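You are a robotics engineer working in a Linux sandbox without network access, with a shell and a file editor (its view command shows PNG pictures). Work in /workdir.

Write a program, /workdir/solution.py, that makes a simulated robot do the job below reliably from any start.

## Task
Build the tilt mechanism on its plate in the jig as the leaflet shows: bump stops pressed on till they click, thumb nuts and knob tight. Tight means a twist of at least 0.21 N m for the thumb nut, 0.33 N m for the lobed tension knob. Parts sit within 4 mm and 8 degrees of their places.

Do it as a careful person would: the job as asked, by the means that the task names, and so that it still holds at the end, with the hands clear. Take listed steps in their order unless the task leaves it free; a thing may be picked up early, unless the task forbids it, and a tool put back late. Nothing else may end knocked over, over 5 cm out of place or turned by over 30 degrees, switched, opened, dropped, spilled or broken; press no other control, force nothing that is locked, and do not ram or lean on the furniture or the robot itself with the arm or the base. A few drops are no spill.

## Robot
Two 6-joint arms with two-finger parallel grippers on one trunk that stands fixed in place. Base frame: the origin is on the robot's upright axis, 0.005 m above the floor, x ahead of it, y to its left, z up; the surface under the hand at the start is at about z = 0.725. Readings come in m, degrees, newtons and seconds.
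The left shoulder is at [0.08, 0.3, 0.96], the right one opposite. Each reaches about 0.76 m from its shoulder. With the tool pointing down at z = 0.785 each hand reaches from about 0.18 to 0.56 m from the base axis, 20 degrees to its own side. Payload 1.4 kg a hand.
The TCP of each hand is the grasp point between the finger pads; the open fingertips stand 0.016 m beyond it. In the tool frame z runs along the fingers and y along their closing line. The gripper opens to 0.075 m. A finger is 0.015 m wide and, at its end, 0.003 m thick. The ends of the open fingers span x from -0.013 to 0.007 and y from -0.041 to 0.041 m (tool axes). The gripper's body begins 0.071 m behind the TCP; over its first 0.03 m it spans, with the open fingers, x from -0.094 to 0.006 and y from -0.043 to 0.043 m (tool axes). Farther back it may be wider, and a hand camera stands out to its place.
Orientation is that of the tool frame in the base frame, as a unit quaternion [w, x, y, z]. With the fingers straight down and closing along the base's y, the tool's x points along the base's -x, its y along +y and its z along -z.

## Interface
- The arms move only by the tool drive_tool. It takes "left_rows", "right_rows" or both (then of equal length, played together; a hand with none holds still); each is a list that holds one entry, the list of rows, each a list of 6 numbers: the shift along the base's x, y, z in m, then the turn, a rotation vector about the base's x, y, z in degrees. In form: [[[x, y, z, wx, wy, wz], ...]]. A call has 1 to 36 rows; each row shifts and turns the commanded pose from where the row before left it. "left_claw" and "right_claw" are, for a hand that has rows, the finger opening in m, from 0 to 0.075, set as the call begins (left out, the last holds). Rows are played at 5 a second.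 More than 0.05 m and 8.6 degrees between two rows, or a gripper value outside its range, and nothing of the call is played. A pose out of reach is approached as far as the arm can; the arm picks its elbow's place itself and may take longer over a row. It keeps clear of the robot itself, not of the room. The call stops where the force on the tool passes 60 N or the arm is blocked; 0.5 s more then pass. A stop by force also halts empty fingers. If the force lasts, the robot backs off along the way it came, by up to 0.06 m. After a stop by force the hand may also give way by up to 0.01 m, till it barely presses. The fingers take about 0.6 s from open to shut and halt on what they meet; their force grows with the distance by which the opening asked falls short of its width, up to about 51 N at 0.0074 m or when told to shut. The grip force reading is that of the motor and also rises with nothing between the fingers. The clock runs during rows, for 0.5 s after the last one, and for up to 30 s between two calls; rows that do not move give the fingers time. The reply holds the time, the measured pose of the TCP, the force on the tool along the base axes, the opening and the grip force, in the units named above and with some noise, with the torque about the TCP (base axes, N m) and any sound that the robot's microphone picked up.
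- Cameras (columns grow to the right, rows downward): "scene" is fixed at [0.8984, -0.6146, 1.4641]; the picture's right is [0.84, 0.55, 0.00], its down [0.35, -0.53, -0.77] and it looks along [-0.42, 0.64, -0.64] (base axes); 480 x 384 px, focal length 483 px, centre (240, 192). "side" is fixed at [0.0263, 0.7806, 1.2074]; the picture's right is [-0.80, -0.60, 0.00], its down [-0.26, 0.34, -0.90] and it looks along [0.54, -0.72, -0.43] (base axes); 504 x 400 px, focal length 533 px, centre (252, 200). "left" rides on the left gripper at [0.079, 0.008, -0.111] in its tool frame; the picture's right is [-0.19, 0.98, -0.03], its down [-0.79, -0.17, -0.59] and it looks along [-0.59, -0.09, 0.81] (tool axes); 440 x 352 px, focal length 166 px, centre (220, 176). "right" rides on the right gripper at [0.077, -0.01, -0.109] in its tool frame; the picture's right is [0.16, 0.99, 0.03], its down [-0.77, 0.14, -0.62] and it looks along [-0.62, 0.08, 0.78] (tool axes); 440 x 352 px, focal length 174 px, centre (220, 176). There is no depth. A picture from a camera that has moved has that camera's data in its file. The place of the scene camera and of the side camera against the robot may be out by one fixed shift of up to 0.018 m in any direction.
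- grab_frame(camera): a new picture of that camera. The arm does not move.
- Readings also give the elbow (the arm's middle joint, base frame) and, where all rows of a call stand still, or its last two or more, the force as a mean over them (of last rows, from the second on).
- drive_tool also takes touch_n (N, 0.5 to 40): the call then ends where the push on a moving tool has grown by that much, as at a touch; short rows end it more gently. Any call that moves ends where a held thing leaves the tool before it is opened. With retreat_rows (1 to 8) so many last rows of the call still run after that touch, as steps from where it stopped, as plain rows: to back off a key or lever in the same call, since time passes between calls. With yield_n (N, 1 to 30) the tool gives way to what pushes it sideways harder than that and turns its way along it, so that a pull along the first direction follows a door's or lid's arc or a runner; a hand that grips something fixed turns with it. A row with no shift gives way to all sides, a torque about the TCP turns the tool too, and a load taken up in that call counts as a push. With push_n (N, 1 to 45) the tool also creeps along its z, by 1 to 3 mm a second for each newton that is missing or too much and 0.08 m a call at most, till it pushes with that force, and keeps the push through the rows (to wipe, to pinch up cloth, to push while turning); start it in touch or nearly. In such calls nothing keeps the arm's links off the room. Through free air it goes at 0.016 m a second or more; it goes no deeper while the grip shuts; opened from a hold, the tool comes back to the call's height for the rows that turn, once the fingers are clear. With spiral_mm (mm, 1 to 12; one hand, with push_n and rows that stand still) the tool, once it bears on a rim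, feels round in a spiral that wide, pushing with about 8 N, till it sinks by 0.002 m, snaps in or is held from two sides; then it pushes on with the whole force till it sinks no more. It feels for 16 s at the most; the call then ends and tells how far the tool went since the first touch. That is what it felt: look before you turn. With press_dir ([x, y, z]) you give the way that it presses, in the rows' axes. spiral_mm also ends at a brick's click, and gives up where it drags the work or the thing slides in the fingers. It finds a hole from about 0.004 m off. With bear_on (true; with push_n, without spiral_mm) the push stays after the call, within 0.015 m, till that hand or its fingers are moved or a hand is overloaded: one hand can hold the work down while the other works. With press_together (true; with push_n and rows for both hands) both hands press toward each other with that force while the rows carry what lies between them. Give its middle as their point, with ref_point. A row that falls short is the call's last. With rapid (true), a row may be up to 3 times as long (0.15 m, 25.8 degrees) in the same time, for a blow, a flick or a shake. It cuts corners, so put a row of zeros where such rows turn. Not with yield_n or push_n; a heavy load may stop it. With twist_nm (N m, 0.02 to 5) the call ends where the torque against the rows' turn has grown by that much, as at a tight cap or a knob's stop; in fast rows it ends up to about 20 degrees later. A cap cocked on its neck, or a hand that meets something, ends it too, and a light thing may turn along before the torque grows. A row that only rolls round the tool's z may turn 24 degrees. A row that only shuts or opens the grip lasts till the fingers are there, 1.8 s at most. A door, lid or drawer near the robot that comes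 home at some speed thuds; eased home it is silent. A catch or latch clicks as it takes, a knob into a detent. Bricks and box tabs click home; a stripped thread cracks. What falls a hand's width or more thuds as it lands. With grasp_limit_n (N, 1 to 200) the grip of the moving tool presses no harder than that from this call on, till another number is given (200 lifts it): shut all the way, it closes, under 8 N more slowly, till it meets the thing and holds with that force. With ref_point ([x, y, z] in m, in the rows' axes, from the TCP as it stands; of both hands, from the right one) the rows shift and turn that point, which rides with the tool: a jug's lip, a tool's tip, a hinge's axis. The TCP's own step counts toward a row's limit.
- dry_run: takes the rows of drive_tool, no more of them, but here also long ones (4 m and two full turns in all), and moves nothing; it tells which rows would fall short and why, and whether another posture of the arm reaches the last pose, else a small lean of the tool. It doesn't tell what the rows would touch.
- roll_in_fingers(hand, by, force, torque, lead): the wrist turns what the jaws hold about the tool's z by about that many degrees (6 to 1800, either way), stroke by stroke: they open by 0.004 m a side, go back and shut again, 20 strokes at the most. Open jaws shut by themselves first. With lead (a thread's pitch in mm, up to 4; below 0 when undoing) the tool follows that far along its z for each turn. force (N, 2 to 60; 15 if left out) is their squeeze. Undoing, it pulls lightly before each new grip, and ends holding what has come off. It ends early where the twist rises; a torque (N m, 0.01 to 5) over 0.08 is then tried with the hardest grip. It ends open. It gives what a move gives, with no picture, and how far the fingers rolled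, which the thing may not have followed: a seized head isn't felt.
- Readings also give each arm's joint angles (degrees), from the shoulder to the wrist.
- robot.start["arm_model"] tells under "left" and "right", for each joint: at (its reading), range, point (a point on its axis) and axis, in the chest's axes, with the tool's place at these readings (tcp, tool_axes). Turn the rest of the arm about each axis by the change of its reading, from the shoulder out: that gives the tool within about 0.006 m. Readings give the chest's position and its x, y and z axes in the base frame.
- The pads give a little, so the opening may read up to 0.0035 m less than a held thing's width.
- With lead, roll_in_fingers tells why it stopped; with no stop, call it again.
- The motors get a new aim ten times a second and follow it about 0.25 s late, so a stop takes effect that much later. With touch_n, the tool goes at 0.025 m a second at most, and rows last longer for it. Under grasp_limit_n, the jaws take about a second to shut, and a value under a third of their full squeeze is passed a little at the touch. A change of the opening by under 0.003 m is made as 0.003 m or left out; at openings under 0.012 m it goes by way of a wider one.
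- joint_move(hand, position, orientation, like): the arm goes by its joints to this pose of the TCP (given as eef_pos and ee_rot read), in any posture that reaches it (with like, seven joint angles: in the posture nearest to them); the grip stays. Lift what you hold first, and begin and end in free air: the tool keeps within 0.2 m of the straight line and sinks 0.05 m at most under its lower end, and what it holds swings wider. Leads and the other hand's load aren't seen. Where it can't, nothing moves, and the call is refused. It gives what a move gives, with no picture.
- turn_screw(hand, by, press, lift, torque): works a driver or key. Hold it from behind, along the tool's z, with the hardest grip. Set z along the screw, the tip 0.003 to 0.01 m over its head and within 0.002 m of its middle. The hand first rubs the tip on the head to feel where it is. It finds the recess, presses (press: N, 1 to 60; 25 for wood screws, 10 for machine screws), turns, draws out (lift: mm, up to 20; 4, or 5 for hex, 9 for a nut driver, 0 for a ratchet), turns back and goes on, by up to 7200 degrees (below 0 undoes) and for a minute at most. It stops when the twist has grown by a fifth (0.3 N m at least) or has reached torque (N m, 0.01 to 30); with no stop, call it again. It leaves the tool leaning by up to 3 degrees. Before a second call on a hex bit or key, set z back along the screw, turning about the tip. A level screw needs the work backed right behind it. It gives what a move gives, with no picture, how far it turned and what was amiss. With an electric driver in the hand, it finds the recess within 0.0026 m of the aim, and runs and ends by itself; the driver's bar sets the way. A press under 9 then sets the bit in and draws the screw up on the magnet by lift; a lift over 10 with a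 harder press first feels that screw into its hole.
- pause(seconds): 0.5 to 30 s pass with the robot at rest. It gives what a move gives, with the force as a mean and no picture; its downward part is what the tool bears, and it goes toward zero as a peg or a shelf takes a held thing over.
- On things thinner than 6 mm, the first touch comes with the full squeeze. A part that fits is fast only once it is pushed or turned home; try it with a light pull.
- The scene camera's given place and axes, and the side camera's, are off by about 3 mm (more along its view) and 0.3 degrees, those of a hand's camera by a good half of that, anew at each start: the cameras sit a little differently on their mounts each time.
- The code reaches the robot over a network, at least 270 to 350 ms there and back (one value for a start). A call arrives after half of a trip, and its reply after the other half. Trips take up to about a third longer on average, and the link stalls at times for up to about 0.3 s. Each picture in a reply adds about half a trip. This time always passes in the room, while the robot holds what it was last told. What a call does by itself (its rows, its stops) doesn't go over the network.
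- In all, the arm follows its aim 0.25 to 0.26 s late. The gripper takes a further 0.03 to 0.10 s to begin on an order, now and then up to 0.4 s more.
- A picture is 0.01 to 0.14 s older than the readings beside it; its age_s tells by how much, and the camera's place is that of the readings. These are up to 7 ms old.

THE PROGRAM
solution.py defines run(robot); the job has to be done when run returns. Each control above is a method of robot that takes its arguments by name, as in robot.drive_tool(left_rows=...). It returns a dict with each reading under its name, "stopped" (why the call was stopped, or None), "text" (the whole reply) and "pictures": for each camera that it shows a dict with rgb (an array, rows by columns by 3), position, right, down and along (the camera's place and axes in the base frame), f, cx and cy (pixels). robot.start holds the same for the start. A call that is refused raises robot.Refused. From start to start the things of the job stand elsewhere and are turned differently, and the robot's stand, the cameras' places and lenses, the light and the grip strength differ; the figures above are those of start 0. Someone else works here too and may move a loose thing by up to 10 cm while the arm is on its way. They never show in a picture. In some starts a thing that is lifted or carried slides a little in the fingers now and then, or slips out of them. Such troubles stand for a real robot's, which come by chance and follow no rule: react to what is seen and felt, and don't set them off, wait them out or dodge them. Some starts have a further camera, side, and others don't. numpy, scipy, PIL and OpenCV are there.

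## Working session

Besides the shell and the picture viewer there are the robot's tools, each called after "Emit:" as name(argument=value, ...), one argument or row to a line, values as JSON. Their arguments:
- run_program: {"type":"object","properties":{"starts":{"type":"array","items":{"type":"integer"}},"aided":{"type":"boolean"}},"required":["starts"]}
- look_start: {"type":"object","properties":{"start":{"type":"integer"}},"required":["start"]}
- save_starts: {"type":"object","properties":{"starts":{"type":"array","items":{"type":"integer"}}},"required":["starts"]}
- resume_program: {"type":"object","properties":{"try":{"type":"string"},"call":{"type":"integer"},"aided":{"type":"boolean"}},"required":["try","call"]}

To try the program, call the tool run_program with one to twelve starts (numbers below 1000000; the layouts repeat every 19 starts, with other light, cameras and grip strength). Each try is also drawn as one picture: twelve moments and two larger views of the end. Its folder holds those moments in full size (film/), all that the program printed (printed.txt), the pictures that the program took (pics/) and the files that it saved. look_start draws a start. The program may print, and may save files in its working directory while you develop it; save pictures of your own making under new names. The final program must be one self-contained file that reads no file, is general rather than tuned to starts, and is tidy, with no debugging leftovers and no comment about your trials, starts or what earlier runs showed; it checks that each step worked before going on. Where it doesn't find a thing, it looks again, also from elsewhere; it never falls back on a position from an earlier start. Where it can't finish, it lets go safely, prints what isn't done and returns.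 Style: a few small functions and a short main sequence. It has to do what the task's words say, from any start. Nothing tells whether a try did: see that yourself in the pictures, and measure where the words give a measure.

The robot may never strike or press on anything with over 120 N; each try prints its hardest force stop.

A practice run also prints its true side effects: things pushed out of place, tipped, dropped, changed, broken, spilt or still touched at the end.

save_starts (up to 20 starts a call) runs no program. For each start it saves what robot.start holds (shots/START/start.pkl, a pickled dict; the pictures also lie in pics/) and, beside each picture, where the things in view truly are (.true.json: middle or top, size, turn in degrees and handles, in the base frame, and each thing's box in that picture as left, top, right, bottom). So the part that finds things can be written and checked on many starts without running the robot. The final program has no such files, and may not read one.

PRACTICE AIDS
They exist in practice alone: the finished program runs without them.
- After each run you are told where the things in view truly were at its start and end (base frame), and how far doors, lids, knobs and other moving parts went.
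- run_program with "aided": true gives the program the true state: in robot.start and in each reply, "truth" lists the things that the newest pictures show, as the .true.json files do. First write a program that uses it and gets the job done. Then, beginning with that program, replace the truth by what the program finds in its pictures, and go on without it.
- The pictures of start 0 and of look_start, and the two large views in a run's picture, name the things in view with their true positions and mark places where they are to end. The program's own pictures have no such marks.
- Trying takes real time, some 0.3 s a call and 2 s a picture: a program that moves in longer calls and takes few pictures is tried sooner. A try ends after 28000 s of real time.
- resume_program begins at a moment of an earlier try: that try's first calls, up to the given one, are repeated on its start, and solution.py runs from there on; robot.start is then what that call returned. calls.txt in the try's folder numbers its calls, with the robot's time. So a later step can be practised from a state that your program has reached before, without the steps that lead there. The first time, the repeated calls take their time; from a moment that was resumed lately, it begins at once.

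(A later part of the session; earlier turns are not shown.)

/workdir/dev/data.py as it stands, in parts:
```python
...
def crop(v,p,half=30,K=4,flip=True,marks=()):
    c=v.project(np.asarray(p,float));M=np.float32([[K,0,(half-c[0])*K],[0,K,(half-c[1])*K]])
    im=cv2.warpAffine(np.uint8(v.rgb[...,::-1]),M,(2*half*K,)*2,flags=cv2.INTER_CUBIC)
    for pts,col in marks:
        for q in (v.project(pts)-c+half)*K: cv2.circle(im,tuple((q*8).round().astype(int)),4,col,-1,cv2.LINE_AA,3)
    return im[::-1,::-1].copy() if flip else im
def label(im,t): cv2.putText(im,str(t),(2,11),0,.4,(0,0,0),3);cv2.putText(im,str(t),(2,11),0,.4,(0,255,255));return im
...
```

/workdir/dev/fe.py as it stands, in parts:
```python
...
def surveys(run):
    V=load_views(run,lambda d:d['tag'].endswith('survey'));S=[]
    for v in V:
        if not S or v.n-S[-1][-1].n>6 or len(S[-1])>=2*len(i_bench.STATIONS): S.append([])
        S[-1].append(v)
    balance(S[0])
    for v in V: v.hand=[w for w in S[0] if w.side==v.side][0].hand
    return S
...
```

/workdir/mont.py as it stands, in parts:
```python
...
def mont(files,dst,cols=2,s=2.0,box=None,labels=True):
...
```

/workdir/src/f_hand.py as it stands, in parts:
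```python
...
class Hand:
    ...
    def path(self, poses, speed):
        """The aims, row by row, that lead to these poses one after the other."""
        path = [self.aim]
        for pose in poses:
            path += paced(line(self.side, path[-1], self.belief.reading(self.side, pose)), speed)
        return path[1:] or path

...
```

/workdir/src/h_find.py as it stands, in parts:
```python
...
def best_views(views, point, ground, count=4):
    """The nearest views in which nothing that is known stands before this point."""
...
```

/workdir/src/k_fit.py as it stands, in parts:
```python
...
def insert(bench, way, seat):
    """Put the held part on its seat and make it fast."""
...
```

```bash
cd /workdir && wc -l src/*.py && cat tmp/st.py
```

```text
  169 src/a_geometry.py
  100 src/b_belief.py
  172 src/c_view.py
   97 src/d_shape.py
  194 src/e_parts.py
  199 src/f_hand.py
  246 src/g_plan.py
  177 src/h_find.py
  147 src/i_bench.py
  161 src/j_work.py
  171 src/k_fit.py
  109 src/l_job.py
 1942 total
import sys;sys.path.insert(0,'/workdir/dev')
from fe import *
def one(run):
    S=surveys(run);out=[run[5:]];H={v.side:v.hand for v in S[0]}
    for V in S[:2]:
        B=bench_for(V,S[0]);B.confirms=lambda p:False
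        B.missing=lambda *k,B=B:(STOP in k)*(2-sum(p.kind is STOP for p in B.parts))
        B.search(V);out.append(' '.join('%s t%d h%d s%d'%(p.middle[:2].round().astype(int),tilt_of(p.pose),heading_of(p.pose[:3,2])*p.lying,100*p.score) for p in B.parts if p.kind is STOP and not p.fitted)+' |')
    L=[l.split('stop')[1].strip() for l in open(run+'/log.txt') if 'found stop' in l][:4]
    o=[]
    for v in load_views(run,lambda d:d['tag'].endswith('find_under') and d['n']<480):
        v.hand=H[v.side]
        for n,p,f in v.parts:
            if n==STOP.name and not f and norm((place_of(p)-place_of(v.tool))[:2])<22:
                s,q=locate(Part(STOP,p),v);o.append('t%d>%d(%d) s%d'%(tilt_of(p),tilt_of(q),np.degrees(np.arccos(np.clip(p[:3,2]@q[:3,2],-1,1))),100*s))
    return ' '.join(out)+'\n   old '+' '.join(' '.join(l.split(']')[1].split()) for l in L)+'\n   '+'; '.join(o)
for o in Pool(2).imap(one,sorted(glob.glob('runs/01[69]_*'))): print(o)
```

```bash
cd /workdir && cat src/h_find.py
```

```text
from g_plan import *
# ---------------------------------------------------------------- finding parts in the pictures

CELL, TILE = 3, 24
PALE = (BUSH, SLEEVE, DISC, PIN, LEVER)
EASIEST_FIRST = [LEVER, PIN, COVER, KNOB, DISC, TENSION_SPRING, STOP, NUT, SMALL_SPRING, BUSH, SLEEVE]
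# The heights of the ends that have a bore (1), or have none (-1).
ENDS = {SLEEVE: {0: 1, 30: 1}, KNOB: {0: 1}, STOP: {0: 1, 21: -1}}
RESTING, LEANING = np.diag([3, 3, 0.7, 2, 2, 10]) ** 2, np.diag([3, 3, 3, 10, 10, 10]) ** 2


def grain(view):
    """For each pixel the direction of the edge there as a doubled angle, faint ones fading out, and whether it is free."""
    if not hasattr(view, "grain"):
        smooth = cv2.GaussianBlur(view.rgb, (0, 0), 0.7)
        slope = (cv2.Sobel(smooth, -1, 1, 0) + 1j * cv2.Sobel(smooth, -1, 0, 1)) / 8
        energy = np.sum(np.abs(slope) ** 2, -1)
        doubled = np.sum(slope ** 2, -1) / (energy + 12 + 4 * np.median(energy)) * view.free
        view.grain = np.dstack([127 * doubled.real, 127 * doubled.imag, view.free]).astype(np.int8)
    return view.grain


def edge_scores(shape, poses, shifts, views):
    """How well a shape's edges run along the pictures' edges, from -1 to 1, for each pose with each shift.

    Edges in the shape's main direction count less, as any straight line would match those.
    """
    total, weight = np.zeros((2, len(poses), len(shifts)))
    for view in views:
        owner, points, normals, length = shape.edges(poses, view)
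        local = np.float32((points - place_of(view.pose)) @ view.pose[:3, :3]).T[:, :, None] + np.float32(shifts @ view.pose[:3, :3]).T[:, None]
        pixels = np.float32(view.focal) * local[:2] / np.maximum(local[2], 1) + np.float32(view.centre + 0.5)[:, None, None]
        image = grain(view)
        found = image[pixels[1].clip(0, len(image) - 1).astype(int), pixels[0].clip(0, image.shape[1] - 1).astype(int)]
        shares = np.float32((owner == np.arange(len(poses))[:, None]) * np.minimum(length, 8))
        doubled = (normals @ [1, 1j]) ** 2
        bias = (shares @ doubled / (shares.sum(1) + 1))[owner]
        bias /= np.maximum(np.abs(bias) / 0.3, 1)
        doubled = np.complex64((doubled - bias) / (1 - np.abs(bias) ** 2) / 127)[:, None]
        total += shares @ (found[..., 0] * doubled.real + found[..., 1] * doubled.imag)
        weight += shares @ found[..., 2]
    return total / (weight + 25)


def bore_scores(kind, poses, shifts, views):
    """How clearly dark spots show where bores face the views, from -1 to 1, for each pose with each shift."""
    total, weight = np.zeros((2, len(poses), len(shifts)))
    for view, (height, bored) in product(views, ENDS.get(kind, {}).items()):
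        rings = carry(poses, loft(circle(6), (3.5, height), (13.5, height)).reshape(-1, 3))[:, None] + shifts[:, None]
        facing = np.sum(unit(place_of(view.pose) - rings[:, :, 0]) * poses[:, None, :3, 2], -1) * np.sign(height - 1)
        pixels = view.project(rings)
        light = np.log(sample(view.rgb, pixels).max(-1) + 4)
        share = np.maximum(facing - 0.2, 0) * view.shows(pixels).all(-1)
        total += bored * share * np.clip((np.median(light[..., 6:], -1) - light[..., :6].min(-1) - 0.25) / 0.5, 0, 1)
        weight += share
    return total / (weight + 0.05)


def match(kind, poses, shifts, views):
    return edge_scores(kind.shape, poses, shifts, views) + 0.3 * bore_scores(kind, poses, shifts, views)


def best_matches(kind, poses, shifts, views):
    """The best few of these poses and the best that points the other way, each with its best shift and its score."""
    scores = match(kind, poses, shifts, views)
    order = np.argsort(-scores.max(1))
    reverse = order[poses[order, :3, 2] @ poses[order[0], :3, 2] < -0.5]
    return [(scores[i].max(), shift(shifts[scores[i].argmax()]) @ poses[i]) for i in dict.fromkeys([*order[:3], *reverse[:1]])]


def colours_at(view, pixels):
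    red, green, blue = np.log(sample(cv2.blur(view.rgb, (3, 3)), pixels).clip(3) / view.hand.white).T
    return np.float32(np.c_[red - green, green - blue, np.log(np.exp([red, green, blue]).mean(0))])


def score_of(kind, pose, views):
    """How well the views show a part at this pose; the wrong colour halves the score."""
    inside = carry(pose, 0.25 * kind.middle + 0.75 * kind.shape.points)
    share = sum(kind.coloured(colours_at(view, view.project(inside))).mean() / len(views) for view in views)
    return match(kind, pose[None], np.zeros((1, 3)), views)[0, 0] * min(0.5 + 1.7 * share, 1)


def settle(kind, pose, views, doubt=RESTING):
    """A guess of a part's pose fitted to the views, with its score."""
    pose = fit_shape(kind.shape, pose, views, doubt, (4, 3, 2, 1.5))[0]
    return score_of(kind, pose, views), pose


def locate(part, view, reach=9):
    """A part's score and pose in a new view, near where it was thought to be; farther if the view shows little of the jig."""
    kind, poses, views, reach = part.kind, part.pose[None], [view], reach + 8 * (view.agree < 80)
    if kind not in (COVER, *HOMES):
        poses = np.r_[poses, part.rests]
    steps = np.linspace(-reach, reach, reach + 1)
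    guesses = best_matches(kind, poses, plan_points(steps, steps, 0).reshape(-1, 3), views)
    found = [settle(kind, pose, views) for _, pose in [(part.score, part.pose)] + guesses]
    found = [(score, kind.nearest_twin(pose, part.pose)) for score, pose in found]
    return max(found, key=lambda guess: guess[0] + bonus(guess[1], part.pose))


def bonus(pose, before=None):
    """Parts mostly stand upright, and mostly stay on the face that they lay on."""
    tilt = tilt_of(pose)
    return 0.06 * (tilt < 10) + 0.12 * (before is not None and abs(tilt - tilt_of(before)) < 15 and not 25 < tilt < 65)


def best_views(views, point, ground, count=4):
    """The nearest views in which nothing that is known stands before this point."""
    good = []
    for view in views:
        sight = place_of(view.pose) - point
        ray = point + unit(sight) * np.arange(24, 140, 2.)[:, None]
        if view.depth(point) > 60 and view.shows(view.project(point)) and np.all(ray[:, 2] > ground.height(ray)):
            good.append((norm(sight), view))
    return [view for _, view in sorted(good, key=lambda pair: pair[0])[:count]]


class Search:
    """A search for parts among those cells of a grid on the floor that are marked as open."""

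    def __init__(self, views, cells, open_cells):
        self.views, self.cells, self.open, self.seen = views, cells, open_cells, []
        self.found, self.untried = defaultdict(list), defaultdict(open_cells.copy)
        points = self.cells + 6 * Z
        for view in views:
            shown = np.nonzero(open_cells & view.shows(view.project(points)) & (view.depth(points) > 40))
            pixels = view.project(points[shown])
            edges = grain(view)[..., :2] / np.float32(127)
            cornered = cv2.blur(norm(edges, axis=-1), (15, 15)) - norm(cv2.blur(edges, (15, 15)), axis=-1)
            weights = (200 / norm(points[shown] - place_of(view.pose), axis=-1)) ** 4
            self.seen.append((shown, colours_at(view, pixels), sample(cornered, pixels) > 0.12, np.float32(weights)))

    def likely(self, kind):
        """How much of what the pictures show round each cell looks like this kind, or at least like some small thing."""
        votes, total = np.zeros((2,) + self.cells.shape[:2])
        for shown, colours, cornered, weights in self.seen:
            votes[shown] += weights * np.maximum(kind.coloured(colours) * (cornered if kind in PALE else 1), 0.22 * cornered)
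            total[shown] += weights
        window = (int(kind.size.min() / CELL / 2) | 1,) * 2
        likely = cv2.blur(votes / (total + 0.1) * self.open, (31, 31) if kind is COVER else window) * self.open
        return likely * np.where(self.cells[..., 2] < 0, 0.5, 1) if kind is COVER else likely

    def guesses(self, kind, ground, least):
        """For each patch of likely cells that has not been tried yet the best few ways to lie there, each with its score."""
        likely = self.likely(kind) * (ground.height(self.cells, 2) < self.cells[..., 2] + (16 if kind is COVER else 2))
        least *= {COVER: 1.6 * likely.max(), SMALL_SPRING: 0.5}.get(kind, 1)
        for _ in range(200):
            index = np.unravel_index((likely * self.untried[kind]).argmax(), likely.shape)
            if likely[index] < max(least, 0.15):
                break
            peak = self.cells[index]
            patch = (norm((self.cells - peak)[..., :2], axis=-1) < TILE / 2 + 1) & self.untried[kind]
            shifts, self.untried[kind][patch] = self.cells[patch & (likely > 0.3 * likely[index])] - peak, False
            yield best_matches(kind, shift(peak) @ kind.rests, shifts, best_views(self.views, peak + 10 * Z, ground))

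    def find(self, kind, count, parts, least):
        """Guesses at the so many parts of a kind that are missing, where they are at least this likely; the best first."""
        ground, found = Ground(solids_of(parts)), self.found[kind]
        if kind in HOMES:
            score, pose = settle(kind, HOMES[kind], best_views(self.views, carry(HOMES[kind], kind.middle), ground))
            found.append((2 * score, pose))
        if not any(kind in HOMES and part.sure for part in apart(kind, found, parts)):
            for patch in sorted(self.guesses(kind, ground, least), key=lambda patch: -patch[0][0])[:2 * count + 4]:
                views = best_views(self.views, carry(patch[0][1], kind.middle), ground)
                found += [settle(kind, pose, views) for _, pose in patch]
        return apart(kind, found, parts)


def apart(kind, found, parts):
    """The fair ones of these scored poses as parts, the best first, without those that overlap the jig or another part."""
    kept = []
    for score, pose in sorted(found, key=lambda guess: -guess[0] - bonus(guess[1])):
        part = Part(kind, pose, score)
        sunk = kind not in HOMES and part.middle[2] < BARE.height(part.middle, -1) + 2
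        if score > kind.sure_score / 2 and not sunk and not any(part.overlaps(other) for other in parts + kept):
            kept.append(part)
    return kept
```

```bash
cd /workdir && cat src/e_parts.py && cat dev/fe.py && cat dev/cr | head -60
```

```text
from d_shape import *
# ---------------------------------------------------------------- the jig and the parts

STUDS = [(28, 88), (-28, 88), (28, -80), (-28, -80)]
LONG_STUD = (0, -32)
LONG_STUD_SOLID = drum(8, 0, 99, *LONG_STUD)
FIXTURES = [
    loft(BOARD, (1, TABLE), (1, 0)), loft(PLATE, (1, 0), (1, PLATE_TOP)), LONG_STUD_SOLID, drum(6, 0, 15, 0, 32),
    *[drum(6, 0, 47, *stud) for stud in STUDS],
    *[drum(6, 0, 14, x, -32) for x in (-30, 30)],
    *[block((x - 10, x + 10), (-12, 20), (0, 10)) for x in (-30, 30)],
    *[block((x - 2, x + 2), (46, 66), (0, 28)) for x in (-30, 70)],
    *[block((-49, 49), (y - 7, y + 7), (0, 7)) for y in (-128, 128)],
    *[block((x - 7, x + 7), (y - 12, y + 12), (0, 7)) for x in (-92, 92) for y in (-104, 90)],
    *[drum(6, 0, 12, 74, y) for y in (172, 218, 264, 310)],
    *[drum(12, 0, 15, x, y) for x, y in ((20, 215), (90, -170), (91, -235), (95, -310))],
    *[block((x - 4, x + 4), (y - 12, y + 12), (0, 22)) for x, y in ((-68, 296), (-11, 296), (-50, 365), (60, 365))],
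    *[block((-36, 36), (y - 4, y + 4), (0, 12)) for y in (-216, -316)], block((-24, -16), (334, 342), (0, 18))]


def spins(count, span=360):
    return turn(Z, np.arange(count) * span / count)


SPINS, HALF_TURNS, ON_SIDE, ON_HEAD = spins(24), spins(2), turn(Y, 90), turn(Y, 180)
# Colours against the table's: the least and most of ln(red / green), ln(green / blue) and ln(brightness).
RED = [(0.5, 0.1, -1.5), (1.5, 3, 0.3)]
BRASS = [(0.1, 0.45, -2), (0.55, 3, 0.6)]
BLUE = [(-1.5, -1, -1.8), (0.05, -0.15, 0)]
WHITE = [(-0.05, -0.07, -0.55), (0.11, 0.15, 0.7)]
BLACK = [(-0.15, -0.15, -2.5), (0.2, 0.25, -0.75)]
SLATE = [(-0.12, -0.16, -1.2), (0.04, 0.02, 0.1)]
MIRROR = [(-0.06, -0.08, -1.2), (0.28, 0.45, 0.15)]


class Kind:
    """A kind of part, standing upright on its origin.

    Each grip is a closing line (None: any line across z), the point for the pads' middle and the width there.
    Its twins are the poses in which it works the same, its rests those in which it can lie on level ground.
    """

    def __init__(self, name, colour, sure_score, shape, grips, twins, rests):
        self.name, self.colour, self.sure_score, self.shape, self.grips = name, np.array(colour), sure_score, shape, grips
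        self.twins, self.round, self.reversible = twins, len(twins) >= len(SPINS), len(twins) > len(SPINS)
        self.size = np.ptp(shape.corners, axis=0)
        self.sway = min(0.55 * np.degrees(np.arctan2(self.size[:2].min(), self.size[2])), 17)
        self.middle = (shape.corners.min(0) + shape.corners.max(0)) / 2
        self.rests = self.set_down(np.concatenate(rests))

    def coloured(self, colours):
        return np.all((colours > self.colour[0]) & (colours < self.colour[1]), 1)

    def nearest_twin(self, pose, other):
        """Of the poses that are as good as this one, the most like the other."""
        twins = pose @ self.twins
        twin = twins[norm(turn_of(twins @ inv(other)), axis=1).argmin()]
        return twin @ turn(Z, self.round * turn_of(inv(twin) @ other)[2])

    def set_down(self, poses):
        """These poses, shifted so that the part's middle is over the origin and its lowest point at zero height."""
        poses = shift(-carry(poses, [self.middle])[:, 0]) @ poses
        return shift(-carry(poses, self.shape.corners)[..., 2].min(1)[:, None] * Z) @ poses


def tube(name, colour, sure_score, width, height, bore, grip_height):
    """A round part that works either way up."""
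    return Kind(name, colour, sure_score, Shape([drum(width, 0, height)], [drum(bore, 0, height)]),
                [(None, grip_height * Z, width), (None, (height - grip_height) * Z, width), (Z, height / 2 * Z, height)],
                np.r_[SPINS, SPINS @ shift(height * Z) @ ON_HEAD], [SPINS[:1], spins(12, 180) @ ON_SIDE])


SADDLE = [(-12, 0), (12, 0), (12, 22), (7.2, 22), (5.4, 18.3), (5.4, 10), (-5.4, 10), (-5.4, 18.3), (-7.2, 22), (-12, 22)]
LOBES = circle(36) * (44.6 + 3.1 * np.cos(np.arange(36) * np.pi / 3))[:, None]

STOP = Kind("bump stop", RED, 0.5, Shape([loft(circle(), (16, 0), (16, 17), (10, 21))], [drum(6.6, 0, 21)[:1]]),
            [(None, 11 * Z, 16), (Z, 10.5 * Z, 21)], SPINS, [[np.eye(4), ON_HEAD], SPINS @ ON_SIDE])
BUSH = Kind("saddle bush", WHITE, 0.45, Shape([carry(turn(Z, 90) @ turn(X, 90), loft(SADDLE, (1, -6), (1, 6)))]),
            [(Y, 16 * Z, 24), (X, 16 * Z, 12), (Z, 11 * Z, 22)], HALF_TURNS,
            [spins(12, 180), spins(12, 180) @ ON_HEAD, SPINS @ ON_SIDE, SPINS @ turn(X, 90)])
PIN = Kind("pivot pin", MIRROR, 0.5, Shape([rod((14, -42), (14, -38), (10, -38), (10, 38), (14, 38), (14, 42))]),
           [(Y, np.array([x, 0, 1.]), 10) for x in (-5, 5)], (HALF_TURNS[:, None] @ turn(X, np.arange(-18, 19, 9))).reshape(-1, 4, 4),
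           [spins(36, 180)])
SMALL_SPRING = tube("small spring", BRASS, 0.38, 12.2, 14.6, 8.5, 10)
LEVER = Kind("height lever rod", MIRROR, 0.56,
             Shape([rod((8, -45), (8, -39), (14, -39), (14, -35), (8, -35), (8, -25), (14, -25), (14, -21), (8, -21), (8, 105)),
                    block((-7, 7), (-34, -4), (-1.5, 1.5)), block((105, 139), (-10.5, 10.5), (-3, 3))]),
             [(Y, np.array([35, 0, 1.]), 8)], SPINS[:1], [spins(96)])
SLEEVE = tube("spacer sleeve", MIRROR, 0.66, 14, 30, 6.5, 21)
COVER = Kind("mechanism cover", SLATE, 0.55,
             Shape([block((-42, 42), (-99, 99), (0, 4)), drum(38, 4, 30, 0, 28)],
                   [drum(7.5, 0, 4, x, y - 4) for x, y in STUDS] + [drum(9.3, 0, 4, 0, -36), drum(28.5, 4, 30, 0, 28)[1:]]),
             [(None, np.array([0, 28, 17.]), 38)], SPINS[:1], [spins(96)])
NUT = Kind("thumb nut", BRASS, 0.55, Shape([drum(21.6, 4, 13)], [drum(6, 0, 13), drum(13, 0, 4)[:1]], [drum(13, 0, 4)]),
           [(None, 11 * Z, 22), (None, 7 * Z, 22), (Z, 6.5 * Z, 13)], SPINS,
           [[np.eye(4), ON_HEAD], SPINS @ ON_SIDE, SPINS @ turn(Y, 43)])
TENSION_SPRING = tube("tension spring", BLUE, 0.42, 21.6, 39.5, 14.5, 28)
DISC = tube("thrust disc", WHITE, 0.66, 32, 8, 9.2, 7)
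KNOB = Kind("tension knob", BLACK, 0.62, Shape([loft(LOBES, (1, 9), (1, 28), (0.82, 32))], [], [drum(25, 0, 9)]),
            [(turn(Z, angle)[:3, 0], z * Z, 43 if angle % 60 else 47.7) for z in (20, 11) for angle in range(0, 180, 30)], spins(6),
            [spins(5, 60), spins(5, 60) @ ON_HEAD, SPINS @ ON_SIDE @ turn(Z, 30)])
COVER.rests = shift(12 * Z) @ COVER.rests
COVER_PLACE = shift([0, 4, 34])

# Where the parts go, in the leaflet's order, from how far above that they first meet their seat, and the push to get them in.
Seat = namedtuple("Seat", "kind pose rim force")
SEATS = [
    *[Seat(STOP, shift([x, -32, 4]), 10, 10) for x in (30, -30)],
    *[Seat(BUSH, shift([x, 4, 4]), 6, 14) for x in (30, -30)],
    Seat(PIN, shift([0, 4, 19.5]), 11, 5),
    Seat(SMALL_SPRING, shift([0, 32, 4]), 11, 3),
    Seat(LEVER, shift([0, 56, 20.5]), 11, 4),
    *[Seat(SLEEVE, shift([*stud, 4]), 43, 5) for stud in STUDS[::-1]],
    Seat(COVER, COVER_PLACE, 65, 6),
    *[Seat(NUT, shift([*stud, 38]), 9, 5) for stud in STUDS],
    Seat(TENSION_SPRING, shift([*LONG_STUD, 38]), 61, 3),
    Seat(DISC, shift([*LONG_STUD, 78]), 21, 3),
    Seat(KNOB, shift([*LONG_STUD, 86]), 13, 5)]
TORQUES = {NUT: 0.21, KNOB: 0.33}
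HOMES = {PIN: shift([-40, 296, 19.5]), LEVER: shift([-20, 365, 19.5]), DISC: shift([90, -235, 6])}


class Part:
    def __init__(self, kind, pose, score=1):
        self.kind, self.pose, self.score, self.fitted, self.failures, self.moves = kind, pose, score, False, [], 0

    def overlaps(self, other):
        """Whether either part's middle lies in or close to the other's box; the fitted cover counts as a floor."""
        return any(np.all(np.abs(carry(inv(a.pose), b.middle) - a.kind.middle) < a.kind.size / 2 + 4)
                   for a, b in ((self, other), (other, self)) if not a.covers)

    @property
    def covers(self):
        return self.fitted and self.kind is COVER

    @property
    def sure(self):
        return self.score > self.kind.sure_score

    @property
    def lying(self):
        return 20 < tilt_of(self.pose) < 160

    @property
    def middle(self):
        return carry(self.pose, self.kind.middle)

    @property
    def rests(self):
        """The ways in which the part can lie where it is."""
        ground = COVERED if self.middle[2] > COVERED.floor(self.middle) else BARE
        return shift([*self.middle[:2], ground.floor(self.middle)]) @ self.kind.rests

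    @property
    def solids(self):
        return [carry(self.pose, solid) for solid in self.kind.shape.solids]


def solids_of(parts):
    return [solid for part in parts for solid in part.solids]


class Ground:
    """A map of the heights of the table, the jig and these solids: half mm over the table for each square mm."""
    CORNER, SIZE = np.array([-450, -720]), (1050, 1440)

    def __init__(self, solids=()):
        self.maps = {0: np.zeros(self.SIZE, np.uint16)}
        for solid in sorted([*FIXTURES, *solids], key=lambda s: s[..., 2].max()):
            rings = (solid[..., :2] - self.CORNER)[..., ::-1].round().astype(np.int32)
            outline = rings[0] if np.ptp(rings, axis=0).max() < 1 else cv2.convexHull(rings.reshape(-1, 2))
            cv2.fillPoly(self.maps[0], [outline], 2 * float(solid[..., 2].max() - TABLE))

    def height(self, points, margin=0):
        """The greatest height within the margin round each point, or the least for a margin below zero."""
        if margin not in self.maps:
            disc = cv2.getStructuringElement(cv2.MORPH_ELLIPSE, (2 * abs(margin) + 1,) * 2)
            self.maps[margin] = (cv2.dilate if margin > 0 else cv2.erode)(self.maps[0], disc)
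        rows, columns = ((points[..., k] + (0.5 - self.CORNER[k])).astype(int).clip(0, self.SIZE[k] - 1) for k in (0, 1))
        return self.maps[margin][rows, columns] / 2 + TABLE

    def floor(self, points):
        """The height without what is too narrow to stand on."""
        if "floor" not in self.maps:
            self.maps["floor"] = cv2.morphologyEx(self.maps[0], cv2.MORPH_OPEN, np.ones((25, 25)))
        return self.height(points, "floor")

    def headroom(self, poses, points, margin):
        """How far each pose could sink before one of its points comes down on something."""
        points = carry(poses, points)
        return (points[..., 2] - self.height(points, margin)).min(-1)


BARE, COVERED = Ground(), Ground(Part(COVER, COVER_PLACE).solids[:1])
"finder evaluation on saved surveys: fe.py RUNGLOB"
import sys;sys.path.insert(0,'/workdir/dev')
from data import *
import h_find,i_bench,time
from multiprocessing import Pool
def surveys(run):
    V=load_views(run,lambda d:d['tag'].endswith('survey'));S=[]
    for v in V:
        if not S or v.n-S[-1][-1].n>6 or len(S[-1])>=2*len(i_bench.STATIONS): S.append([])
        S[-1].append(v)
    balance(S[0])
    for v in V: v.hand=[w for w in S[0] if w.side==v.side][0].hand
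    return S
def bench_for(V,first):
    B=object.__new__(i_bench.Bench);B.belief=Belief();B.parts=[];B.ghosts=[];B.belief.mean[:5]=first[-1].jig;B.home=B.belief.to_base(np.eye(4));B.belief.mean[:5]=V[-1].jig
    for n,p,f in getattr(V[-1],'parts',[]):
        if f: q=Part(BYNAME[n],p);q.fitted=True;B.parts.append(q)
    return B
def one(run):
    S=surveys(run);out=[]
    for V in S[:int(os.environ.get('N',2))]:
        B=bench_for(V,S[0]);T=true_parts(V) if V[0].truth else None;weak=[]
        def confirms(p): weak.append(p);return False
        B.confirms=confirms;t=time.process_time();B.search(V);o=[]
        for k in KINDS:
            got=[p for p in B.parts if p.kind is k and not p.fitted];tr=[x for x in T or [] if x['name']==k.name]
            ok=lambda p:'' if not T else '+' if any(norm(p.middle-x['mid'])<(14 if k in(LEVER,COVER) else 9) for x in tr) else '-' if len(tr)==COUNT[k] else '?'
            w=['%d%s%st%d'%(100*p.score,ok(p),str(p.middle[:2].round().astype(int).tolist()).replace(' ',''),tilt_of(p.pose)) for p in weak if p.kind is k]
            if B.missing(k) or '-' in map(ok,got) or os.environ.get('ALL'): o.append(k.name.split()[-1]+':'+','.join('%d%s'%(100*p.score,ok(p).strip('+')) for p in got)+('|%d:'%B.missing(k)+' '.join(w))*(B.missing(k)>0))
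            o+=['MISS %s%s t%d'%(k.name,x['mid'].round(),x['tilt']) for x in tr if not any(norm(p.middle-x['mid'])<(14 if k in(LEVER,COVER) else 9) for p in B.parts+weak if p.kind is k)]
        out.append('%s@%d %ds '%(run[5:],V[-1].n,time.process_time()-t)+'; '.join(o))
        pickle.dump([[(p.kind.name,p.pose,p.score) for p in L] for L in(B.parts,weak)],open(run+'/fe_%d.pkl'%V[-1].n,'wb'))
    return out
if __name__=='__main__':
    for out in Pool(2).imap(one,sorted(r for g in sys.argv[1:] for r in glob.glob('runs/'+g))): print('\n'.join(out))
#!/usr/bin/env python3
"cr RUN x,y,z half K n1 n2 ... : crops round a jig point (or 'h' = held part / tool tip), with model marks if M=1"
import sys;sys.path.insert(0,'/workdir/dev')
from data import *
run,p,half,K=sys.argv[1:5];ns=[]
for a in sys.argv[5:]:
    ns+=list(range(int(a.split('-')[0]),int(a.split('-')[-1])+1))
V=load_views('/workdir/runs/'+run,lambda d:d['n'] in ns);ims=[]
for v in V:
    P=carry(v.tool,[0,0,14]) if p=='h' else np.array(eval(p),float)
    marks=[]
    if os.environ.get('M'):
        for n,pose,fit in v.parts: marks.append((BYNAME[n].shape.edges(pose[None],v)[1],(0,255,0) if fit else (0,255,255)))
        marks.append((JIG_OUTLINE[0],(255,0,255)))
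    ims.append(label(crop(v,P,int(half),int(K),marks=marks),'%d %s'%(v.n,v.tag.split('/')[-1])))
mont(ims,'/workdir/tmp/a.png',min(len(ims),max(1,1500//(2*int(half)*int(K)))),1)
```

```bash
cd /workdir && time python3 tmp/st.py > tmp/st1.txt; cut -c1-230 tmp/st1.txt
```

```text
016_start19 [-52 147] t89 h113 s74 [-115    4] t89 h-52 s71 | [-55 145] t88 h113 s79 [-158   -4] t88 h-83 s74 |
   old t89 h-51 s0.70 t89 h113 s0.65 t89 h-84 s0.70 t89 h114 s0.66
   t89>89(50) s14; t88>88(0) s67; t88>86(134) s43; t0>0(0) s64; t1>1(2) s72; t0>0(0) s67; t0>0(1) s56
016_start22 [-141  161] t0 h0 s78 [-99 228] t89 h-56 s74 | [-94 161] t0 h0 s75 [-102  226] t89 h-56 s75 |
   old t1 h-3 s0.78 t89 h-56 s0.73 t1 h5 s0.75 t89 h-57 s0.72
   t0>0(1) s72; t89>87(1) s71; t0>0(1) s65; t1>0(0) s63
016_start23 [-69 145] t88 h-140 s84 [121 262] t87 h-100 s62 | [ -93 -293] t0 h0 s77 [-18 231] t0 h0 s73 |
   old t89 h-141 s0.72 t90 h86 s0.72 t1 h7 s0.77 t1 h-6 s0.74
   t88>89(0) s64; t90>89(0) s71; t89>88(1) s66; t0>1(1) s64; t1>0(0) s27; t0>1(1) s68; t1>2(1) s65; t0>0(0) s65; t0>2(1) s61
016_start25 [164 279] t89 h15 s73 [-111  161] t90 h-43 s67 | [-53 174] t0 h0 s79 [-94 343] t0 h0 s73 |
   old t91 h-44 s0.74 t90 h15 s0.72 t1 h11 s0.79 t1 h1 s0.73
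   t90>86(3) s69; t89>89(0) s99; t88>89(0) s62; t0>0(0) s69; t0>0(0) s66
016_start26 [-130  182] t88 h174 s52 [143 339] t90 h169 s51 | [ -35 -367] t0 h0 s75 [-95 142] t0 h0 s71 |
   old t91 h171 s0.65 t89 h175 s0.52 t1 h-3 s0.75 t0 h1 s0.72
   t90>90(1) s58; t88>178(90) s77; t89>179(89) s76; t88>179(90) s78; t88>89(1) s59; t0>0(0) s64; t0>0(1) s64
016_start27 [-137   39] t90 h126 s67 [197 244] t90 h-50 s61 | [-94  14] t0 h0 s77 [-81 219] t1 h0 s72 |
   old t90 h126 s0.72 t90 h134 s0.54 t1 h-4 s0.78 t1 h6 s0.73
   t90>91(1) s62; t90>88(3) s60; t90>89(175) s66; t88>89(60) s66; t89>90(79) s56; t90>90(34) s62; t90>91(1) s59; t0>0(0) s63; t1>0(0) s64
016_start29 [-72 230] t89 h60 s69 [-105  144] t89 h-54 s67 | [-96 159] t0 h0 s75 [-24 165] t89 h40 s72 |
   old t89 h-55 s0.70 t89 h60 s0.68 t0 h-6 s0.76 t89 h41 s0.70
   t89>90(0) s70; t89>88(0) s64; t89>89(29) s8; t89>90(1) s66; t90>90(0) s61; t0>0(0) s63; t0>1(0) s63
016_start30 [-60 192] t90 h-141 s72 [-134  114] t91 h147 s66 | [-97 220] t1 h0 s78 [-34 189] t0 h0 s76 |
   old t90 h-145 s0.69 t88 h-35 s0.66 t1 h9 s0.79 t1 h-9 s0.77
   t89>89(0) s67; t87>87(2) s61; t88>88(1) s62; t0>0(0) s63; t1>0(1) s68
016_start32 [ 23 171] t89 h-55 s100 [-114  191] t89 h-72 s83 | [ 23 172] t89 h-55 s106 [-114  191] t89 h-72 s78 |
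   old t90 h-55 s0.77 t89 h-72 s0.72 t90 h-55 s0.78 t90 h-72 s0.70
   t89>89(0) s68; t89>89(0) s66; t90>87(2) s66; t0>0(0) s66; t0>0(0) s68
016_start37 [116 258] t88 h5 s90 [-110  193] t89 h-33 s80 | [ -95 -245] t0 h0 s79 [-98 204] t0 h0 s76 |
   old t88 h6 s0.73 t89 h-33 s0.72 t1 h-1 s0.80 t0 h3 s0.77
   t88>88(0) s90; t88>88(0) s70; t88>86(2) s67; t0>0(0) s68; t0>0(0) s64
019_start20 [138 305] t88 h-56 s88 [ 21 264] t89 h-98 s73 | [ -94 -380] t0 h0 s77 [ -81 -244] t0 h0 s74 |
   old t90 h-98 s0.69 t89 h-55 s0.68 t0 h4 s0.77 t0 h-1 s0.75
   t89>87(2) s64; t88>89(0) s68; t89>90(0) s55; t0>0(0) s62; t0>0(0) s64
019_start21 [-112  -24] t89 h-107 s78 [-48 206] t89 h-165 s68 | [-95 205] t0 h0 s80 [-96 -19] t0 h0 s78 |
   old t90 h-108 s0.76 t89 h-166 s0.69 t0 h-11 s0.81 t0 h1 s0.79
   t89>88(1) s63; t89>88(1) s64; t0>0(0) s65; t0>0(0) s70
019_start23 [-69 145] t88 h-141 s81 [121 262] t88 h-97 s62 | [ -96 -352] t0 h0 s77 [-35 231] t0 h0 s76 |
   old t89 h-141 s0.73 t92 h83 s0.72 t1 h-5 s0.78 t1 h4 s0.76
   t88>88(0) s63; t91>90(1) s70; t90>88(1) s65; t0>1(1) s66; t0>0(0) s61
019_start24 [-104  133] t89 h-125 s86 [-95 169] t89 h170 s80 | [-95 145] t0 h0 s78 [-96 252] t1 h0 s73 |
   old t90 h171 s0.71 t89 h-126 s0.70 t1 h1 s0.78 t1 h2 s0.74
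   t89>89(0) s65; t89>89(0) s65; t0>0(0) s65; t1>0(1) s62
019_start28 [ -9 209] t90 h152 s68 [ 57 296] t90 h106 s63 | [-49 216] t0 h0 s74 [-95 343] t0 h0 s67 |
   old t90 h152 s0.68 t90 h106 s0.63 t1 h-6 s0.74 t1 h-7 s0.67
   t90>88(1) s56; t90>88(2) s60; t90>90(1) s56; t0>0(1) s62; t1>1(2) s63; t0>1(2) s61
019_start31 [-92 164] t90 h-134 s71 [-24 246] t87 h-96 s65 | [-27 247] t88 h-101 s71 [-45 208] t87 h44 s68 |
   old t90 h46 s0.78 t91 h78 s0.75 t90 h79 s0.72 t88 h47 s0.68
   t89>89(14) s4; t89>90(178) s56; t88>86(2) s70
019_start32 [ 23 171] t89 h-55 s96 [-114  191] t89 h-71 s86 | [ 23 172] t89 h-55 s98 [-114  191] t89 h-71 s86 |
   old t90 h-55 s0.76 t90 h-72 s0.72 t90 h-56 s0.77 t90 h-72 s0.75
   t89>89(2) s73; t89>88(1) s67; t89>87(1) s65; t0>0(0) s64; t0>0(0) s67
019_start52 [-136  185] t179 h0 s110 [-63 146] t89 h-16 s64 | [-95 220] t179 h0 s110 [-64 143] t89 h-19 s72 |
   old t1 h3 s0.76 t90 h161 s0.72 t1 h-2 s0.79 t91 h160 s0.71
   t0>179(179) s100; t90>89(2) s57; t0>0(0) s66; t3>179(176) s100; t1>179(178) s101; t1>179(178) s94
019_start53 [-16 190] t89 h121 s89 [-113  138] t89 h-62 s66 | [-96 -21] t0 h0 s75 [ -50 -382] t0 h0 s74 |
   old t89 h122 s0.75 t89 h-62 s0.72 t1 h1 s0.75 t1 h-3 s0.74
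   t89>90(1) s58; t89>88(1) s65; t0>1(1) s62; t0>0(1) s65
019_start54 [-74 174] t89 h-118 s75 [-63 248] t89 h7 s68 | [-95 232] t0 h0 s76 [ -80 -383] t0 h0 s75 |
   old t89 h-120 s0.75 t90 h8 s0.71 t0 h-0 s0.76 t1 h-4 s0.75
   t88>88(0) s68; t89>88(1) s71; t89>88(0) s65; t0>0(0) s67; t0>0(0) s64
real	0m30.998s
user	0m59.580s
sys	0m0.814s
```

```bash
cd /workdir && cat dev/data.py | head -80; cat > tmp/st2.py <<'E'
import sys;sys.path.insert(0,'/workdir/dev')
from fe import *
cases=[('019_start23',(121,262)),('019_start31',(-92,164)),('019_start31',(-24,246)),('019_start52',(-63,146)),('019_start52',(-136,185)),('016_start26',(-130,182)),('019_start32',(23,171))]
ims=[]
for run,xy in cases:
    S=surveys('runs/'+run);V=S[0]
    P=np.array([*xy,8. if -120<xy[0]<180 else -4.])
    vs=best_views(V,P,BARE,6)
    for v in vs: ims.append(label(crop(v,P,18,6),'%s %d'%(run[-2:],v.n)))
mont(ims,'tmp/a.png',6,1)
E
python3 tmp/st2.py
```

```text
import os;os.environ['OMP_NUM_THREADS']=os.environ['OPENBLAS_NUM_THREADS']='1'
import sys,glob,pickle;sys.path[:0]=['/workdir/src','/workdir/dev','/workdir']
from h_find import *
from harness import load_calls
from mont import mont
import util
np.set_printoptions(precision=2,suppress=True,linewidth=200)
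KINDS=EASIEST_FIRST;BYNAME={k.name:k for k in KINDS};COUNT={k:sum(s.kind is k for s in SEATS) for k in KINDS}
def load_views(run,want=lambda d:True):
    out=[];f=open(run+'/views.pkl','rb')
    while True:
        try: d=pickle.load(f)
        except EOFError: return out
        if not want(d): continue
        p=d.pop('pic');v=View(dict(p,rgb=cv2.imdecode(p['rgb'],1)),d['pose']);v.truth=None;v.__dict__.update(d);s=d['jig'][4]
        out.append(v.without([carry(d['tool'],so/s) for so in fingers_shown(d['gap']*s)]))
def things(views):
    "distinct true things seen in these views, latest first"
    out=[]
    for v in views[::-1]:
        for t in v.truth or []:
            if not any(t['name']==o['name'] and norm(np.subtract(t['centre'],o['centre']))<.012 for o in out): out.append(t)
    return out
LEVER_MID=np.array([29,353.3,19.5])
def true_frame(T,s):
    N={t['name']:t for t in T};lv=N['height lever rod'];c=1e3*np.array(lv['centre']);yaw=(lv['yaw']+90+90)%180-90
    if 'thrust disc' in N:
        y=heading_of(c-1e3*np.array(N['thrust disc']['centre']))-heading_of(LEVER_MID-[92,-235,0])
        if abs(y-yaw)<1.2: yaw=y
    return shift(c)@turn(Z,yaw)@shift(-LEVER_MID*s)
def true_parts(views):
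    T=things(views);s=views[-1].jig[4];J=true_frame(T,s)
    return [dict(t,mid=carry(inv(J),1e3*np.array(t['centre']))/s,yawj=t['yaw']-turn_of(J)[2]) for t in T]
def crop(v,p,half=30,K=4,flip=True,marks=()):
    c=v.project(np.asarray(p,float));M=np.float32([[K,0,(half-c[0])*K],[0,K,(half-c[1])*K]])
    im=cv2.warpAffine(np.uint8(v.rgb[...,::-1]),M,(2*half*K,)*2,flags=cv2.INTER_CUBIC)
    for pts,col in marks:
        for q in (v.project(pts)-c+half)*K: cv2.circle(im,tuple((q*8).round().astype(int)),4,col,-1,cv2.LINE_AA,3)
    return im[::-1,::-1].copy() if flip else im
def label(im,t): cv2.putText(im,str(t),(2,11),0,.4,(0,0,0),3);cv2.putText(im,str(t),(2,11),0,.4,(0,255,255));return im
def balance(V):
    for side in('left','right'):
        P=plan_points(np.arange(-230,-150,10.),np.arange(-400,400,10.),TABLE).reshape(-1,3)
        w=np.median(np.concatenate([sample(v.rgb,v.project(P))[v.shows(v.project(P))&(v.depth(P)>30)] for v in V if v.side==side]),0)
        for v in V:
            if v.side==side: v.hand=type('H',(),dict(white=w))
    return V
STARTS=[0,3,4,5,7,8,9,10,13,14,16,18]
```

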